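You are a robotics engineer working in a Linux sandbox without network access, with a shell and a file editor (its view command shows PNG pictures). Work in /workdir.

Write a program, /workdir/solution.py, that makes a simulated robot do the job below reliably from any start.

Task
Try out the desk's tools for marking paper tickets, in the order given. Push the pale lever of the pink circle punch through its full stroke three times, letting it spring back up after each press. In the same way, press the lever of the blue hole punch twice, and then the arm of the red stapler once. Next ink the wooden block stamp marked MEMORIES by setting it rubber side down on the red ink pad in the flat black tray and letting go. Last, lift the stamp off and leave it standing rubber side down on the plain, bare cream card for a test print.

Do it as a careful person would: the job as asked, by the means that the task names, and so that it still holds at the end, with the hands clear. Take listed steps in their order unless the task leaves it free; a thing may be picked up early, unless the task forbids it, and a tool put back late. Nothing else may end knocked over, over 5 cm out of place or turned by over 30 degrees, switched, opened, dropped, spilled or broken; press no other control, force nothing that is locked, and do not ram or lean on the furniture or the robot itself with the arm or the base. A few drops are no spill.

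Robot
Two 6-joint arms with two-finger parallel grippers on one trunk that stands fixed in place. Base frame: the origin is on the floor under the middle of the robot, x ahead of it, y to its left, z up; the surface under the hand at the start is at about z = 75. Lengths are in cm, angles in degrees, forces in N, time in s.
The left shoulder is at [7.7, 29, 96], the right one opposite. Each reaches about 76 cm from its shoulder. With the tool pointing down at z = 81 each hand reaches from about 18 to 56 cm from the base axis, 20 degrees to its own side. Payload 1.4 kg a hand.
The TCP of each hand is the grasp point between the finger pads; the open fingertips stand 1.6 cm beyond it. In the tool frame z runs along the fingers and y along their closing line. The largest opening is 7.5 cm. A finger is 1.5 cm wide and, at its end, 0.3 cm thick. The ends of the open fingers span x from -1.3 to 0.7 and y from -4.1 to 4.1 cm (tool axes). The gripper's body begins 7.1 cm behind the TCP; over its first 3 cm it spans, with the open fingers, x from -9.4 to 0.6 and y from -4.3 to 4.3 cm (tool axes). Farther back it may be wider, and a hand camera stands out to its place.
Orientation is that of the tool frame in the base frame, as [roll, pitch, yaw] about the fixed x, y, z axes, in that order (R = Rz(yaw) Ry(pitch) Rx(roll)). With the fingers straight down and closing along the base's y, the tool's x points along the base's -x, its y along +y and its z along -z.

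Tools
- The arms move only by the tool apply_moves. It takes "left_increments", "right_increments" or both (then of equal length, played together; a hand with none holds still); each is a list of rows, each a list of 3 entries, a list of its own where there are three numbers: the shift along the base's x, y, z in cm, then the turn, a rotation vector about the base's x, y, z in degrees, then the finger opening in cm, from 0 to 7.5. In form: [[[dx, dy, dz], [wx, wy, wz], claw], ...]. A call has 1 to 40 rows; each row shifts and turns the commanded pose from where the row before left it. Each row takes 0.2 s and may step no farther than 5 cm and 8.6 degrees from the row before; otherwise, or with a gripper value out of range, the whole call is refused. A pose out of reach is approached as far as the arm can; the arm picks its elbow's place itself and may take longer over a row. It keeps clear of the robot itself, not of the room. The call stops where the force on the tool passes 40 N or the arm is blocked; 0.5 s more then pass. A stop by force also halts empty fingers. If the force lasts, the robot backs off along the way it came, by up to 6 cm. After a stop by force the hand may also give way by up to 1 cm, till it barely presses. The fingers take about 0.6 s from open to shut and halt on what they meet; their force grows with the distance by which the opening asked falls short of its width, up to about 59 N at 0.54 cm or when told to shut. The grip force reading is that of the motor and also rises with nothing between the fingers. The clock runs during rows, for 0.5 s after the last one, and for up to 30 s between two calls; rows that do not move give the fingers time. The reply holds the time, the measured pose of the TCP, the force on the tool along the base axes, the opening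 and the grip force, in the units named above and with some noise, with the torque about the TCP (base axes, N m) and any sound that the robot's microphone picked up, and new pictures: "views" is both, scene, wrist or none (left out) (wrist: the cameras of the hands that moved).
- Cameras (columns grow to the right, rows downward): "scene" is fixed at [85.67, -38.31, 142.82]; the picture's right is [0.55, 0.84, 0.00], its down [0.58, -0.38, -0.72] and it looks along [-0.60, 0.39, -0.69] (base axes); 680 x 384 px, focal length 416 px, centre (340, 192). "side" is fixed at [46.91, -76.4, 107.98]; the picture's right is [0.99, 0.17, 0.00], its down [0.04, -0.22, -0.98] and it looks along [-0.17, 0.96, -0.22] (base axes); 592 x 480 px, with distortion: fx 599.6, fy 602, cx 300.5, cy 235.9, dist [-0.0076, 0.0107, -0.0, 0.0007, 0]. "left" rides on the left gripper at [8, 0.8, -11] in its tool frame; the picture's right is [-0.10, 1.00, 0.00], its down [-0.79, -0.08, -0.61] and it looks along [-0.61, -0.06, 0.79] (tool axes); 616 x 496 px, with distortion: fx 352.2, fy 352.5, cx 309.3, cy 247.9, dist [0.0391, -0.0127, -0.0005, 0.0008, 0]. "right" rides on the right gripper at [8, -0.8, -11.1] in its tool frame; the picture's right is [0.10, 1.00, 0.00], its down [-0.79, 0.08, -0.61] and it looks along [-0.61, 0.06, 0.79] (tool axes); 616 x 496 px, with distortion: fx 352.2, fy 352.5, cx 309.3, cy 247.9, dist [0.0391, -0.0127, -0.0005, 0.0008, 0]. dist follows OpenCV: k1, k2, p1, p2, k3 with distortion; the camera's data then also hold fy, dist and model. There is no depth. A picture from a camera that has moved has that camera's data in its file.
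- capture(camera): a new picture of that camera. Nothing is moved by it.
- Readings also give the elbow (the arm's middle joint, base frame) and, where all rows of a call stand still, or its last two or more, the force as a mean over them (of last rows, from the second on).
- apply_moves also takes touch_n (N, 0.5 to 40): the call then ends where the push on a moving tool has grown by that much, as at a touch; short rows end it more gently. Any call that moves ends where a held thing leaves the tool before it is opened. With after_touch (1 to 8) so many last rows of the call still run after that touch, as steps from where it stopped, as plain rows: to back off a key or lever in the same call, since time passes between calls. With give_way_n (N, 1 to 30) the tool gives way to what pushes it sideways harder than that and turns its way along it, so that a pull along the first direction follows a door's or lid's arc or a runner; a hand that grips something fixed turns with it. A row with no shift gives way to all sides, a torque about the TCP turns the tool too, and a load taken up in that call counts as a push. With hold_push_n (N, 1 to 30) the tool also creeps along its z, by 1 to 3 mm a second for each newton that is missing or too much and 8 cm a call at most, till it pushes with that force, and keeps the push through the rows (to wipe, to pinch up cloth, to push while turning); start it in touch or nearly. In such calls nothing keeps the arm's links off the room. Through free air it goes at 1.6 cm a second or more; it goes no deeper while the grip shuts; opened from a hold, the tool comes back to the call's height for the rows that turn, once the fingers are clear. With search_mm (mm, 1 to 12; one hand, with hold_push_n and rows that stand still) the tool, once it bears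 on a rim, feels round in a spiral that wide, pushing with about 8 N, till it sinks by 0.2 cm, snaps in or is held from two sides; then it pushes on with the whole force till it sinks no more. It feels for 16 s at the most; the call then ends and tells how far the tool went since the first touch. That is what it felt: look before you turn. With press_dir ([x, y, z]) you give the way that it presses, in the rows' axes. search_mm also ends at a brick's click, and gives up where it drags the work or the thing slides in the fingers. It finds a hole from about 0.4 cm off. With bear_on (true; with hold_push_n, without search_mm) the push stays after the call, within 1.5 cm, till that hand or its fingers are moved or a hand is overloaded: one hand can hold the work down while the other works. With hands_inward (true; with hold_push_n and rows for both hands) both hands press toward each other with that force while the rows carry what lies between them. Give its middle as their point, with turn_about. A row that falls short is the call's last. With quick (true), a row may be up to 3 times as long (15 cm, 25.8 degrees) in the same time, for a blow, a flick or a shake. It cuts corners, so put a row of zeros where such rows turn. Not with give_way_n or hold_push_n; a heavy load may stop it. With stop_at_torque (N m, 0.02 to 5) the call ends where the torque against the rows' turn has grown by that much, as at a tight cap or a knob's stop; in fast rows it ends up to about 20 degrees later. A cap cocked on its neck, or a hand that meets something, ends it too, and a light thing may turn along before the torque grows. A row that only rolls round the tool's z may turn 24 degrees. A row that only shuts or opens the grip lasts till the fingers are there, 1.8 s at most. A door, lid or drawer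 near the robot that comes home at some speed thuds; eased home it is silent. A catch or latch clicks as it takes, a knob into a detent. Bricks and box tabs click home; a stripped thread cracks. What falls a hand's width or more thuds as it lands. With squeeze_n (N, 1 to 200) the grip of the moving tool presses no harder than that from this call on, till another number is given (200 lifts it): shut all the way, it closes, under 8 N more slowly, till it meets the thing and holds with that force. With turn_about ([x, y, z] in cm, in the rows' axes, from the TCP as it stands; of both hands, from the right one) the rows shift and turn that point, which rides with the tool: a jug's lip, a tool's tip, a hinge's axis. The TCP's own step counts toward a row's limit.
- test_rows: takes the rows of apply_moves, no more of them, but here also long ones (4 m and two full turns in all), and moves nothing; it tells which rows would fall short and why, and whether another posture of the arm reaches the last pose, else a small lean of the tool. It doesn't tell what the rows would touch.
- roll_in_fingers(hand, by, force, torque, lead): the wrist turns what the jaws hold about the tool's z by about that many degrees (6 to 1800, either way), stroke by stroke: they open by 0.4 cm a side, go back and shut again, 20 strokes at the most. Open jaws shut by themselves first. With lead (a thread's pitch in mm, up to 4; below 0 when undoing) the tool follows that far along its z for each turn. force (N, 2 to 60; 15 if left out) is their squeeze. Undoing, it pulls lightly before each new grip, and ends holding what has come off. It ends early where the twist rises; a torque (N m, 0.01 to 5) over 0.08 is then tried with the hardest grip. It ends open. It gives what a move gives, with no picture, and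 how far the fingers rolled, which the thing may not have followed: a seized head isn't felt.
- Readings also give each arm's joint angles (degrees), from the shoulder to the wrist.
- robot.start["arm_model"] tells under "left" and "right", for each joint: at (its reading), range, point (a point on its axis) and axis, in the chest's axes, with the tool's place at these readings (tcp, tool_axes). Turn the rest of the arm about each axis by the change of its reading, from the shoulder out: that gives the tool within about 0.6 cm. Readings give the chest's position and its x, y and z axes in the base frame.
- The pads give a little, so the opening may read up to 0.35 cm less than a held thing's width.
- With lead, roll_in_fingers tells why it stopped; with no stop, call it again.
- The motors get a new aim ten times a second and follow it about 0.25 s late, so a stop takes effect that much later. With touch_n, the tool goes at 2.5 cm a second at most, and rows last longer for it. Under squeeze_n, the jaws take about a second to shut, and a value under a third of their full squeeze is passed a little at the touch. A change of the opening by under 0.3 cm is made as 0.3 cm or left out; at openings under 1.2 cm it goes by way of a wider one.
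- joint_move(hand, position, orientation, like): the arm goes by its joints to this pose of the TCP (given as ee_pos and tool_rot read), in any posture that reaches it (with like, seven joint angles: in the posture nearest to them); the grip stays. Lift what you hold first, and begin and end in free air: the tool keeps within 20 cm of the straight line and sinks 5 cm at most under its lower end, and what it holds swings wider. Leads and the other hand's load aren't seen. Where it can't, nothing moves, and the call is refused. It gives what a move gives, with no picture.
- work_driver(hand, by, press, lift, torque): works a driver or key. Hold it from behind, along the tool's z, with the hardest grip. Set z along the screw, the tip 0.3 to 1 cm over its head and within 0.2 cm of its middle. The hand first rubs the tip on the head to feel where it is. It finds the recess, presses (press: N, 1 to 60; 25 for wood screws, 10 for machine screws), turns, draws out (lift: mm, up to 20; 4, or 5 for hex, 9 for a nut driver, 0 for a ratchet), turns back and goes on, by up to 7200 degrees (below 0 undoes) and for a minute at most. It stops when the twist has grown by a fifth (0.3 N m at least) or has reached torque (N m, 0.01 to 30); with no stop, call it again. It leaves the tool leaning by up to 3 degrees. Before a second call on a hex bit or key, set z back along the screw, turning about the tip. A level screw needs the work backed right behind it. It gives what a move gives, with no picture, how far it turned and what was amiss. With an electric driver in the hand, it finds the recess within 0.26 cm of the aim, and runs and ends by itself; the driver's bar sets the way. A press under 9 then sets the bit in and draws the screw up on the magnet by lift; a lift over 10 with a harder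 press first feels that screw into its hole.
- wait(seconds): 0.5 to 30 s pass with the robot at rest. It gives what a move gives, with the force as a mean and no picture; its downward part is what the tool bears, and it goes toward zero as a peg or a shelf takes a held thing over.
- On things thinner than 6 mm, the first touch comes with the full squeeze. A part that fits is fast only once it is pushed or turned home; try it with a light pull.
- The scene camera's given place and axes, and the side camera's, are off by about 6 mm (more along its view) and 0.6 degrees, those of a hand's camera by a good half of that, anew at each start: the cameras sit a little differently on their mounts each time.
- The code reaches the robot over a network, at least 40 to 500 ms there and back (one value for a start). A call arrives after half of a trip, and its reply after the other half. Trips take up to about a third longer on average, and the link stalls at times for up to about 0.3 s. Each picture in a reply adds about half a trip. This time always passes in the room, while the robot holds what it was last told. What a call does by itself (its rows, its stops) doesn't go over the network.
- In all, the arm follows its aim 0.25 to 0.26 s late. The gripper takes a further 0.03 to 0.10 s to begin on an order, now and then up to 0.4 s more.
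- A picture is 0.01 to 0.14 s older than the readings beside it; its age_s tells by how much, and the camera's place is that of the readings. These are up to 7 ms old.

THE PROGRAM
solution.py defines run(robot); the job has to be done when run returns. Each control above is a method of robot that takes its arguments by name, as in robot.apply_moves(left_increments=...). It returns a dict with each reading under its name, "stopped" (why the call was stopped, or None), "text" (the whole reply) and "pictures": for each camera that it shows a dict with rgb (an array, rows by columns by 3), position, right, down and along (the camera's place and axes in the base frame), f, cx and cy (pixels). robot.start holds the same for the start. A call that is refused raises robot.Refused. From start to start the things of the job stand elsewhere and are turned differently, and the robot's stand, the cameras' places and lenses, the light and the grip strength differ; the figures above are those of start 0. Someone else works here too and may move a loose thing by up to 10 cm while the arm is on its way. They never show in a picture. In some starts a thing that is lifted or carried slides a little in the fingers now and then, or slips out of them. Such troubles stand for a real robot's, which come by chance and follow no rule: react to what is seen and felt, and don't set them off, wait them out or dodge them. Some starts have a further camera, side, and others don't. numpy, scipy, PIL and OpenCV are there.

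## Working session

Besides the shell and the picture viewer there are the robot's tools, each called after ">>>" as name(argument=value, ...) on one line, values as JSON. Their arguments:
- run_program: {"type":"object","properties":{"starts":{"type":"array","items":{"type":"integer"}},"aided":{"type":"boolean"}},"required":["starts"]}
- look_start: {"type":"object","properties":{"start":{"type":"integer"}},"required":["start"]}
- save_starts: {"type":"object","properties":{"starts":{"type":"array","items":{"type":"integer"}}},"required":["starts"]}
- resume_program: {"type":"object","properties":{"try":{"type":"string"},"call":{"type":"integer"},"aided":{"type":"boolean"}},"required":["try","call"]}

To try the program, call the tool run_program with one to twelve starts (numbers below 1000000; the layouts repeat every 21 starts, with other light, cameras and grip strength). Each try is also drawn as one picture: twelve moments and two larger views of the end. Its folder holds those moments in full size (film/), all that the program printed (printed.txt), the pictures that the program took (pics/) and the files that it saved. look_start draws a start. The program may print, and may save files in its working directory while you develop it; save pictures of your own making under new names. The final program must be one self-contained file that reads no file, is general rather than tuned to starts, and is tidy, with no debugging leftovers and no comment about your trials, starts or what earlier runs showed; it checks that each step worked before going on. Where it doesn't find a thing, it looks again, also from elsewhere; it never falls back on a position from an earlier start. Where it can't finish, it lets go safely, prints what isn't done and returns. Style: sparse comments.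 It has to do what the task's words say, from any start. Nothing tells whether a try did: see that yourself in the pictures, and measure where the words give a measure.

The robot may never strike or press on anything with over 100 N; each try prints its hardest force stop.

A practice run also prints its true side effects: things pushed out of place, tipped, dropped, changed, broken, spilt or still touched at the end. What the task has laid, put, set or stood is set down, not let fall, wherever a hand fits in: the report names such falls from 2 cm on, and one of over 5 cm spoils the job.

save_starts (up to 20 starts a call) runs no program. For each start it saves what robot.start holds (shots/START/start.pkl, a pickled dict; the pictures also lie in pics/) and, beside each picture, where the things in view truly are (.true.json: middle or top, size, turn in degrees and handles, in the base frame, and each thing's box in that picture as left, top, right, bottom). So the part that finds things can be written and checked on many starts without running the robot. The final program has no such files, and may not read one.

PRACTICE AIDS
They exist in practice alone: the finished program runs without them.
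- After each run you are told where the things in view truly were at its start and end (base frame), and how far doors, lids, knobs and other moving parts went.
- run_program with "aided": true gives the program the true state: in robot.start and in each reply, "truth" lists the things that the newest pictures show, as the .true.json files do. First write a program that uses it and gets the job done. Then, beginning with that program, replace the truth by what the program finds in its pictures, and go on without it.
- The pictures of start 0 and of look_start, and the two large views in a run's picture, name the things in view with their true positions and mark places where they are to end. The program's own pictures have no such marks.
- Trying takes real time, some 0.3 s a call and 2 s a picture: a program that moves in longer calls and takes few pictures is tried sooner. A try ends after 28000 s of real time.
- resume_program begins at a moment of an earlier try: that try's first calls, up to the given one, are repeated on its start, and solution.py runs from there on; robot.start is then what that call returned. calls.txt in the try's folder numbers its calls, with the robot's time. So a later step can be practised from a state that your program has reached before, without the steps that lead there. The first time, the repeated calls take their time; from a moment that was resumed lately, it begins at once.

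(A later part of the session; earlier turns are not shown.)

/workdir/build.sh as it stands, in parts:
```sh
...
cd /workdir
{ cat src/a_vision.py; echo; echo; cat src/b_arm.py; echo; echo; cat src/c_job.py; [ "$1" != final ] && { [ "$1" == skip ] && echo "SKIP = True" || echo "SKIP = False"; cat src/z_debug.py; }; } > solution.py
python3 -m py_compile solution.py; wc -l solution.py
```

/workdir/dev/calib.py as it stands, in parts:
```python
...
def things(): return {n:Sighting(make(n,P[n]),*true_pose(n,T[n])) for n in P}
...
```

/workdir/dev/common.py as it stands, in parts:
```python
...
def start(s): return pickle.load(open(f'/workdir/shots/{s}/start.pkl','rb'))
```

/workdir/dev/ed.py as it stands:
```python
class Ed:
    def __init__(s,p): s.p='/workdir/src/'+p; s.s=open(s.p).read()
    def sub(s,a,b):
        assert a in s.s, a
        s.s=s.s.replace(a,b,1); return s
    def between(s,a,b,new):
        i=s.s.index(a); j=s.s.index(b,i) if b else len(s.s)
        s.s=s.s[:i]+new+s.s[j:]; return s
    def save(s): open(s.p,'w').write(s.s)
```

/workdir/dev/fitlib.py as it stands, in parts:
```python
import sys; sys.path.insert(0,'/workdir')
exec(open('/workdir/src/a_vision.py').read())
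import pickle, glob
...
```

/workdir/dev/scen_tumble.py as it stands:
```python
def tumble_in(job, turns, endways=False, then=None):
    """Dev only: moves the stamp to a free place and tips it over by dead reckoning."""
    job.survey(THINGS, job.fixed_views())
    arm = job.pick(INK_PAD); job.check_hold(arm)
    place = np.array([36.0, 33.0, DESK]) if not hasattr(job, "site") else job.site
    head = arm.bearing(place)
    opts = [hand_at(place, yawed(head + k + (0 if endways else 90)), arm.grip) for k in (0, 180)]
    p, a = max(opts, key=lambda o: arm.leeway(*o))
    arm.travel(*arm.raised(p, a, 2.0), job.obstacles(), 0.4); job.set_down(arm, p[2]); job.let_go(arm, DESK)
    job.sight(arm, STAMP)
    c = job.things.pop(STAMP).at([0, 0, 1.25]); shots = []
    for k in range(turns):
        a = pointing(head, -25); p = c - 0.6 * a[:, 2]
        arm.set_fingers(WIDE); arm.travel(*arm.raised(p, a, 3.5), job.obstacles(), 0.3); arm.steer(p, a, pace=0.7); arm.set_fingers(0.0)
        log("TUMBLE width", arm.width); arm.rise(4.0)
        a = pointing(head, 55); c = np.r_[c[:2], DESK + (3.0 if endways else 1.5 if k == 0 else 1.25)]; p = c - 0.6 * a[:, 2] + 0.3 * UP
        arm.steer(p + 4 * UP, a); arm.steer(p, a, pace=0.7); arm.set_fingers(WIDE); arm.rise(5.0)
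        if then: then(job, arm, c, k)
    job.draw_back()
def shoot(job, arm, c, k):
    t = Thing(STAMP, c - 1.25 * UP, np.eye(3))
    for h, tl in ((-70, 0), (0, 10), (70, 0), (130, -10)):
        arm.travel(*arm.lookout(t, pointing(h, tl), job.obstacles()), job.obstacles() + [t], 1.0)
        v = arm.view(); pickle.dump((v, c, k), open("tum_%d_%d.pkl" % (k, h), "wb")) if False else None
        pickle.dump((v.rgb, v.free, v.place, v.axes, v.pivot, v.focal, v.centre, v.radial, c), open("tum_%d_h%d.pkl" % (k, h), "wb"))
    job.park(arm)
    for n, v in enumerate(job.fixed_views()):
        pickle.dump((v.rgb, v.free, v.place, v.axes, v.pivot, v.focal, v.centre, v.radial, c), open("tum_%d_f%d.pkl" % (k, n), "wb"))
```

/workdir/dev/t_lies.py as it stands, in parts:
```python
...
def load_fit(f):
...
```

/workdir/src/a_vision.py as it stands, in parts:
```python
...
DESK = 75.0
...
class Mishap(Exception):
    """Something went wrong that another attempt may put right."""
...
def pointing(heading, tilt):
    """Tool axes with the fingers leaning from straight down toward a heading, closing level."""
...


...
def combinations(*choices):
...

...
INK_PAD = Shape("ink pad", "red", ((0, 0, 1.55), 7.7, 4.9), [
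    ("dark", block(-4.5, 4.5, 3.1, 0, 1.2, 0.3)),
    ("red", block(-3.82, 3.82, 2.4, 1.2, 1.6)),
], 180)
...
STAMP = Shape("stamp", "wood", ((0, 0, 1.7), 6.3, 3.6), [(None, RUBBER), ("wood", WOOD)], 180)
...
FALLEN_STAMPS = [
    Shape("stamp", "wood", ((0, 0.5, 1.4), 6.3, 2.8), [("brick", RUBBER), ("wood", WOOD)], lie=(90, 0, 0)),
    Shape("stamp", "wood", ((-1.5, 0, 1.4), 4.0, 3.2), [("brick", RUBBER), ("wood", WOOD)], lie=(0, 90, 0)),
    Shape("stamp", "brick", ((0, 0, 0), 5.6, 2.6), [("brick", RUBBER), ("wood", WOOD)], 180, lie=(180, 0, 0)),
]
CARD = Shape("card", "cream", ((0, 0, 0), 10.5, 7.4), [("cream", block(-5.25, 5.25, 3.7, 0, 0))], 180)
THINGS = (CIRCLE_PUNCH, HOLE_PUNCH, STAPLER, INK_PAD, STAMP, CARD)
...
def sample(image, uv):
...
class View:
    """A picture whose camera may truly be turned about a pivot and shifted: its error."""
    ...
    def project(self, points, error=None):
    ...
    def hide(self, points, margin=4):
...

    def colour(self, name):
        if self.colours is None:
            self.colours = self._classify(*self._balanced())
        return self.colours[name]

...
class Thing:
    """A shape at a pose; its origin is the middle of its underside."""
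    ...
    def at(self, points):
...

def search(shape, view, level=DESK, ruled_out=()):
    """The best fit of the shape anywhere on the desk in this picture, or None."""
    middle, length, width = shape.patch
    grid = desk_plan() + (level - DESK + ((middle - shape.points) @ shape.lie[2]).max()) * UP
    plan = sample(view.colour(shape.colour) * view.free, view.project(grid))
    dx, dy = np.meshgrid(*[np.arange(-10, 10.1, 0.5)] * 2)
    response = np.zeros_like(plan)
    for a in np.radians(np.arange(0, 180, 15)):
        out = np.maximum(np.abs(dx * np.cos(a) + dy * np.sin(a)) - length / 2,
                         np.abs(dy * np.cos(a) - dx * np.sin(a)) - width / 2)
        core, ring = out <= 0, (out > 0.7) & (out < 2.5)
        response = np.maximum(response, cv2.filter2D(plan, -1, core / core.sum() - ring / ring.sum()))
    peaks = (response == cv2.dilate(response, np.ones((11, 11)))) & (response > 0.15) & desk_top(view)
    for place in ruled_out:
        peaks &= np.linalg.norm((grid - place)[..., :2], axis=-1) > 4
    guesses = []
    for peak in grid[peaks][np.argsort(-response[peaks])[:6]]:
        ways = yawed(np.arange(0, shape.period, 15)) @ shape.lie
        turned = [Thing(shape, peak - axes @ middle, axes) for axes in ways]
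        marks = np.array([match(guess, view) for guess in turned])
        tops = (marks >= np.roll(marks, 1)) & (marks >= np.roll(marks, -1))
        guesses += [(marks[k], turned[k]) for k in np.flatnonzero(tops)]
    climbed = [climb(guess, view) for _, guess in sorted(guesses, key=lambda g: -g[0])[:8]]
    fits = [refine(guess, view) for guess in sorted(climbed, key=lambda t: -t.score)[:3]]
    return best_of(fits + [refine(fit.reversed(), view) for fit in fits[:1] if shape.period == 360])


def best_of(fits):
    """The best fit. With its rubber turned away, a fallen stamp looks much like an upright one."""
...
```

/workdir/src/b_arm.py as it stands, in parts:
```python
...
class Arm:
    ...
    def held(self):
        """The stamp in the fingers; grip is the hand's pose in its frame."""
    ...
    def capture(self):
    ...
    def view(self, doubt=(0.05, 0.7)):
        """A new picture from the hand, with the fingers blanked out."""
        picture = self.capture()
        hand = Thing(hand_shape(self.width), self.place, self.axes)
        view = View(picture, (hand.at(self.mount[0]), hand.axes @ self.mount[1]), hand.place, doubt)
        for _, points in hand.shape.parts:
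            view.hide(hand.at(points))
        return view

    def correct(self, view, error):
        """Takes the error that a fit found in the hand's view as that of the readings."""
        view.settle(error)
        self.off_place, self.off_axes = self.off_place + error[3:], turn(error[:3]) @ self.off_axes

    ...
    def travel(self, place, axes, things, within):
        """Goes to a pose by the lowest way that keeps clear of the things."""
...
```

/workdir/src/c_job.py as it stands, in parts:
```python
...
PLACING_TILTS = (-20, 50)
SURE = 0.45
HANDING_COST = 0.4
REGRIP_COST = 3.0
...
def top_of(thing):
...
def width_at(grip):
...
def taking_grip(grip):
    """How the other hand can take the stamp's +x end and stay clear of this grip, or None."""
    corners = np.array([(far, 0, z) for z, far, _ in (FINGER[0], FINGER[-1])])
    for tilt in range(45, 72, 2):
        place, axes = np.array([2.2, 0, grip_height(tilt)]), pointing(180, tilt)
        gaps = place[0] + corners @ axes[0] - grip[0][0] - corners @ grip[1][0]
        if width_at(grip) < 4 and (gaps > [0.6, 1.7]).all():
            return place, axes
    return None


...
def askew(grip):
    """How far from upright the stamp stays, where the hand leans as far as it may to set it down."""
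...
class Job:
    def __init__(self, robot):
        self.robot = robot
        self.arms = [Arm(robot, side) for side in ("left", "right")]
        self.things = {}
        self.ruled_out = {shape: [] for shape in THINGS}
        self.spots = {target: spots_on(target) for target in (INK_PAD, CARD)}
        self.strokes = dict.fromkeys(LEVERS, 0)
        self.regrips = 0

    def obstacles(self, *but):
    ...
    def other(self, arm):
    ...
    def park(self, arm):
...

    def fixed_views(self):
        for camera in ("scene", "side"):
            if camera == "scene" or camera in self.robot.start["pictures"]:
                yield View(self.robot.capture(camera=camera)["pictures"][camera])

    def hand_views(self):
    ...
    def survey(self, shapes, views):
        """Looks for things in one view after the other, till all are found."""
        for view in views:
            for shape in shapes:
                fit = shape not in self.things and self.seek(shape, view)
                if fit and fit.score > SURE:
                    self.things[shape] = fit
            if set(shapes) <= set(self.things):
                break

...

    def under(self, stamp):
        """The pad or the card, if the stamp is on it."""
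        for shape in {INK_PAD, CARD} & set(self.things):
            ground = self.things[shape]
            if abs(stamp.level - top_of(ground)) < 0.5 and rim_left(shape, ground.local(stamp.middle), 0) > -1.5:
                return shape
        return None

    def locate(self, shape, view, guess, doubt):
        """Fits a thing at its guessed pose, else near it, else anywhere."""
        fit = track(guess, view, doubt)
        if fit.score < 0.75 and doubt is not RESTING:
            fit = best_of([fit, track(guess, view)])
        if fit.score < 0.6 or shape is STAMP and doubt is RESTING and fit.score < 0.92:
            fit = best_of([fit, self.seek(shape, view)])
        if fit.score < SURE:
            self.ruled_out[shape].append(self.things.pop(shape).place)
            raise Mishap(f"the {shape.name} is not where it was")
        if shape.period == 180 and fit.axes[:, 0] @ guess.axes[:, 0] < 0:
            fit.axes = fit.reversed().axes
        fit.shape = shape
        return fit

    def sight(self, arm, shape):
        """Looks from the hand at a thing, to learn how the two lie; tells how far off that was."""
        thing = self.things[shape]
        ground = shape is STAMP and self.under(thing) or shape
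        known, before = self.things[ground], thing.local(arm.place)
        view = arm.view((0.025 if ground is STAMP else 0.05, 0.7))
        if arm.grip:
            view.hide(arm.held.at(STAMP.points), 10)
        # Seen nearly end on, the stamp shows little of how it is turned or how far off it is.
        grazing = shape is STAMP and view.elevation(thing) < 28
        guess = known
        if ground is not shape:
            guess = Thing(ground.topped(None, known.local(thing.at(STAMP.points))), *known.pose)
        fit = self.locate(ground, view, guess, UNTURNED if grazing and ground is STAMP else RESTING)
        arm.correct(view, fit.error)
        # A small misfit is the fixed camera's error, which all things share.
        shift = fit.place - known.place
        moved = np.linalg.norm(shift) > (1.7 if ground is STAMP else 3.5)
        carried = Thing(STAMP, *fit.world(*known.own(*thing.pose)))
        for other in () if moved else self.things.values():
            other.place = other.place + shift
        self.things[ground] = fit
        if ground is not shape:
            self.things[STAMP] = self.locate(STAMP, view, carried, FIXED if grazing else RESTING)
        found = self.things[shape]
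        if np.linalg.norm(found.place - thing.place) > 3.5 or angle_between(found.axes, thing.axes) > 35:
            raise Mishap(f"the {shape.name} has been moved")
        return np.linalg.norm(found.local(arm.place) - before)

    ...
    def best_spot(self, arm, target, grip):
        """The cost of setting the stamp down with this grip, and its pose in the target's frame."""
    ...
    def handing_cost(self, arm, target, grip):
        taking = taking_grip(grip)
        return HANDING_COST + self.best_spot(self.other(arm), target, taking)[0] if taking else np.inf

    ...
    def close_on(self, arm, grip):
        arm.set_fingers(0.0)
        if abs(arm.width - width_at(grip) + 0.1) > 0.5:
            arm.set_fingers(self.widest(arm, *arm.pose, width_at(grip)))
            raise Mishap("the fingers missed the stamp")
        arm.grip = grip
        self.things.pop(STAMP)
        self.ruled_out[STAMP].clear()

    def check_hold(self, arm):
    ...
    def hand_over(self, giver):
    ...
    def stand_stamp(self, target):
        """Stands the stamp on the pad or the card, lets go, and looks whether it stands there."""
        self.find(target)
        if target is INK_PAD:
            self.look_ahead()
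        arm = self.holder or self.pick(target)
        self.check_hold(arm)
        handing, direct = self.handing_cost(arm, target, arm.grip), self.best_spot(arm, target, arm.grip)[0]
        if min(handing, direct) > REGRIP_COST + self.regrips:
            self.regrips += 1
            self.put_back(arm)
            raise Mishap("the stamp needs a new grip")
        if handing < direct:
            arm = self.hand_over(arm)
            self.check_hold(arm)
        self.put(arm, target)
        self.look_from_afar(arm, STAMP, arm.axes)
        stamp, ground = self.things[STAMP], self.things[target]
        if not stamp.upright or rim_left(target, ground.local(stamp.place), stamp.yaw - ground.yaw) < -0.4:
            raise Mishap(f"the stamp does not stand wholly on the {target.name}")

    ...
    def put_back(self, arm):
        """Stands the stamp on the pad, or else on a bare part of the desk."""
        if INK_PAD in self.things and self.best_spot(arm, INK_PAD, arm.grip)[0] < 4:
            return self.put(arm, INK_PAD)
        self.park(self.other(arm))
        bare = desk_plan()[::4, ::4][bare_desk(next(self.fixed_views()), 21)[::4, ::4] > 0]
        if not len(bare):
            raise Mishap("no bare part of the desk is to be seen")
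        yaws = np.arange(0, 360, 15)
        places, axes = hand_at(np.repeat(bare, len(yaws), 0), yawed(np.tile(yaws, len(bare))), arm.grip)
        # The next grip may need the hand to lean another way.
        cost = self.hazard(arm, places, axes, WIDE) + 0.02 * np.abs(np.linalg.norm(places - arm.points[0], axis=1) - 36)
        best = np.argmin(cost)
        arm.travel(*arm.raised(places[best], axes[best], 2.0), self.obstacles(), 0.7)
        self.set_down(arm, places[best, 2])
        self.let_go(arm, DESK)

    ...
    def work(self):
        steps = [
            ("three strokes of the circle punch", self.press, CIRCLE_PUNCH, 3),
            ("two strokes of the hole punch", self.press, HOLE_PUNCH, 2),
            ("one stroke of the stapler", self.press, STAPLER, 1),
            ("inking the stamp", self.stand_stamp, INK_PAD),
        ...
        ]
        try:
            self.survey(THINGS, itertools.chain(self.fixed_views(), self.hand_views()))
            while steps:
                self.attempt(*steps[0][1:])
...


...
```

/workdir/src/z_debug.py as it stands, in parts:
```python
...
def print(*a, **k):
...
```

View /workdir/view/m.png

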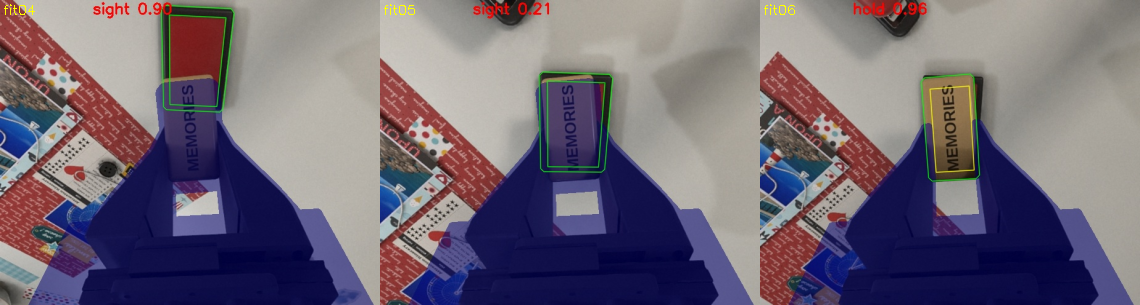

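```bash
cd /workdir/dev; grep -h "^SURVEY" ../runs/01[678]*/log.txt | python3 -c "
import sys,re,collections
d=collections.defaultdict(list)
for l in sys.stdin:
    for n,s in re.findall(r'([a-z][a-z ]+) \[[^;]* (\d\.\d\d);',l): d[n.strip()].append(float(s))
for n in d: print(n,sorted(d[n])[:5])"; python3 - <<'E'
from ed import Ed
e=Ed('a_vision.py')
e.sub("def search(shape, view, level=DESK, ruled_out=()):","def search(shape, view, level=DESK):")
e.between("    for place in ruled_out:","    guesses = []\n    for peak","")
e.sub('''    def colour(self, name):''','''    def shows(self, thing):
        """What share of the thing's top is in the picture and not hidden."""
        low, high = thing.shape.boxes[-1]
        top = combinations(*np.linspace(low, high, 9).T[:2], high[2:]).T
        return sample(self.free, self.project(thing.at(top))[None]).mean()

    def colour(self, name):''')
e.save()
e=Ed('b_arm.py')
e.sub('''        """A new picture from the hand, with the fingers blanked out."""''','''        """A new picture from the hand, with the fingers hidden."""''')
e.sub('''    def correct(self''','''    def view_past_load(self, doubt=(0.05, 0.7)):
        view = self.view(doubt)
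        if self.grip:
            view.hide(self.held.at(STAMP.points), 10)
        return view

    def correct(self''')
e.save()
e=Ed('c_job.py')
e.sub("SURE = 0.45\n","LIKELY, SURE = 0.45, 0.62\n")
e.s=e.s.replace("fit.score > SURE","fit.score > LIKELY").replace("fit.score < SURE","fit.score < LIKELY")
e.sub("if width_at(grip) < 4 and (gaps > [0.6, 1.7]).all():","if width_at(grip) < 4 and askew(grip) < 20 and (gaps > [0.6, 1.7]).all():")
e.between("    def fixed_views(","    def under(",'''    def views(self):
        """Pictures of the desk from the fixed cameras, then from one place after the other."""
        for camera in ("scene", "side"):
            if camera == "scene" or camera in self.robot.start["pictures"]:
                yield View(self.robot.capture(camera=camera)["pictures"][camera])
        for arm in sorted(self.arms, key=lambda arm: arm is self.holder):
            self.park(self.other(arm))
            inward = -np.sign(arm.points[0, 1])
            for x, y, heading in ((24, 0, 0), (28, 20, 0), (34, 18, -70), (32, -8, 70)):
                place = arm.points[0] * [1, 1, 0] + [x, y * inward, 96]
                arm.travel(place, pointing(heading * inward, 0), self.obstacles(), 2.0)
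                yield arm.view_past_load()

    def seek(self, shape, view):
        """The best fit of a thing anywhere in the view; the stamp may have fallen over, or be on the pad."""
        for tool in self.obstacles(shape, STAMP, INK_PAD, CARD):
            view.hide(tool.at(tool.shape.points), 1)
        ways = [shape, *FALLEN_STAMPS] if shape is STAMP else [shape]
        fit = best_of(search(way, view) for way in ways)
        if shape is STAMP and INK_PAD in self.things:
            raised = best_of(search(way, view, top_of(self.things[INK_PAD])) for way in ways)
            fit = raised if raised and self.under(raised) is INK_PAD else fit
        if fit:
            fit.shape = shape
        return fit

    def survey(self, shapes):
        """Looks for things in one view after the other, till it is sure of them all."""
        scores = dict.fromkeys(shapes, LIKELY)
        for view in self.views():
            for shape in shapes:
                fit = scores[shape] < SURE and self.seek(shape, view)
                if fit and any(np.linalg.norm(fit.place - place) < 4 for place in self.missed[shape]):
                    fit.score -= 0.25
                if fit and fit.score > scores[shape]:
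                    self.things[shape], scores[shape] = fit, fit.score
            if min(scores.values()) >= SURE:
                break

    def find(self, shape):
        if shape not in self.things:
            self.survey([shape])
        if shape not in self.things:
            raise Mishap(f"the {shape.name} is nowhere to be seen")
        return self.things[shape]

''')
e.sub("self.ruled_out = {shape","self.missed = {shape")
e.sub("self.ruled_out[shape].append(","self.missed[shape].append(")
e.sub("        self.ruled_out[STAMP].clear()\n","")
e.sub('''        view = arm.view((0.025 if ground is STAMP else 0.05, 0.7))
        if arm.grip:
            view.hide(arm.held.at(STAMP.points), 10)
''','''        view = arm.view_past_load((0.025 if ground is STAMP else 0.05, 0.7))
        if arm.grip and view.shows(thing) < 0.2:
            return 0.0
''')
e.sub("next(self.fixed_views())","next(self.views())")
e.sub("self.survey(THINGS, itertools.chain(self.fixed_views(), self.hand_views()))","self.survey(THINGS)")
e.sub("        self.regrips = 0\n","        self.regrips = self.fumbles = 0\n")
e.sub("        return HANDING_COST + self.best_spot(self.other(arm), target, taking)[0] if taking else np.inf","""        if not taking:
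            return np.inf
        return HANDING_COST + self.fumbles + self.best_spot(self.other(arm), target, taking)[0]""")
e.sub('''            arm = self.hand_over(arm)
''','''            self.fumbles += 1
            arm = self.hand_over(arm)
            self.fumbles -= 1
''')
e.save()
s=open('scen_tumble.py').read().replace("job.survey(THINGS, job.fixed_views())","job.survey(THINGS)").replace("enumerate(job.fixed_views())","zip(range(1), job.views())")
open('scen_tumble.py','w').write(s)
E
cat > t_shows.py <<'E'
from t_lies import *
out={}
for f in glob.glob('../runs/01[678]*/fit*.pkl')+glob.glob('../runs/022*/fit05.pkl'):
    v,name,tag,p,a=load_fit(f)
    if tag=='sight' and name!='stamp' and name in('ink pad','card'): out.setdefault(name,[]).append(round(v.shows(Thing(INK_PAD if name=='ink pad' else CARD,p,a)),2))
for k in out: print(k,np.array(sorted(out[k])[:14]))
E
python3 t_shows.py; cat t_search.py 2>/dev/null | head -30; ls . ../shots | tr '\n' ' '
```

```text
s circle punch [0.71, 0.78, 0.8, 0.8, 0.8]
hole punch [0.84, 0.86, 0.87, 0.87, 0.88]
stapler [0.75, 0.8, 0.8, 0.81, 0.83]
ink pad [0.69, 0.71, 0.71, 0.72, 0.73]
stamp [0.63, 0.69, 0.71, 0.72, 0.74]
card [0.9, 0.9, 0.91, 0.93, 0.93]
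ink pad [0.11 0.2  0.25 0.26 0.27 0.27 0.27 0.3  0.31 0.33 0.33 0.33 0.35 0.36]
card [0.67 0.72 0.72 0.81 0.83 0.84 0.86 0.88 0.89 0.91 0.91 0.94 0.94 0.95]
from lib import *
import time
from multiprocessing import Pool
cv2.setNumThreads(1)
def one(a):
    s,cam=a;W=true_world(s);v=View(start(s)['pictures'][cam]);out=[]
    for sh in THINGS:
        if sh not in W: continue
        t0=time.time();f=search(sh,v);t=W[sh];tm=refine(t,v)
        out.append((s,cam,sh.name,f.score if f else -1,*( (f.place-t.place)[:2] if f else (99,99)),wrapped(f.yaw-t.yaw,sh.period) if f else 0,tm.score,time.time()-t0,*(f.place[:2] if f else (0,0))))
    return out
if __name__=='__main__':
    cams=sys.argv[1].split(',');S=range(int(sys.argv[2]),int(sys.argv[3]))
    R=sum(Pool(2).map(one,[(s,c) for s in S for c in cams]),[])
    for cam in cams:
      for sh in THINGS:
        r=[x for x in R if x[2]==sh.name and x[1]==cam];a=np.array([x[3:] for x in r]);d=np.hypot(a[:,1],a[:,2]);ok=(d<3)&(abs(a[:,3])<20)
        print(cam,sh.name,f'ok {ok.sum()}/{len(r)} score',np.percentile(a[ok,0],[0,10,50]),'dist',np.percentile(d[ok],[50,90,100]),'yaw',np.percentile(abs(a[ok,3]),[50,90,100]),'t',a[:,5].mean().round(2))
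        for x,o in zip(r,ok):
            if not o and (cam=='scene' or x[3]>.45): print('     BAD',x[0],np.array(x[3:]))
.: P.json base.py calib.py colstat.py common.py ed.py fing.py fit.py fitlib.py kin.py lg.sh lib.py mock.py mont.py scen_tumble.py shapes.py src_bak_018 sum.py t_arm.py t_bare.py t_cal.py t_col.py t_feas.py t_lies.py t_plan.py t_prof.py t_rub.py t_search.py t_show.py t_shows.py t_stamp.py t_tan.py truecam.py tumview.py vis.py x_cam.py x_meet.py zoom.py  ../shots: 0 1 10 11 12 13 14 15 16 17 18 19 2 20 21 22 23 24 25 26 27 28 29 3 30 31 32 33 34 35 36 37 38 39 4 5 6 7 8 9 
```

```bash
cd /workdir; ls; cat build.sh; wc -l src/*.py; ls dev
```

```text
__pycache__
build.sh
dev
pics
runs
shots
solution.py
src
start0
view
#!/bin/bash
cd /workdir
{ cat src/a_vision.py; echo; echo; cat src/b_arm.py; echo; echo; cat src/c_job.py; [ "$1" != final ] && { [ "$1" == skip ] && echo "SKIP = True" || echo "SKIP = False"; cat src/z_debug.py; }; } > solution.py
python3 -m py_compile solution.py; wc -l solution.py
  513 src/a_vision.py
  249 src/b_arm.py
  569 src/c_job.py
   78 src/z_debug.py
 1409 total
P.json
base.py
calib.py
colstat.py
common.py
ed.py
fing.py
fit.py
fitlib.py
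kin.py
lg.sh
lib.py
mock.py
mont.py
scen_tumble.py
shapes.py
src_bak_018
sum.py
t_arm.py
t_bare.py
t_cal.py
t_col.py
t_feas.py
t_lies.py
t_plan.py
t_prof.py
t_rub.py
t_search.py
t_show.py
t_shows.py
t_stamp.py
t_tan.py
truecam.py
tumview.py
vis.py
x_cam.py
x_meet.py
zoom.py
```

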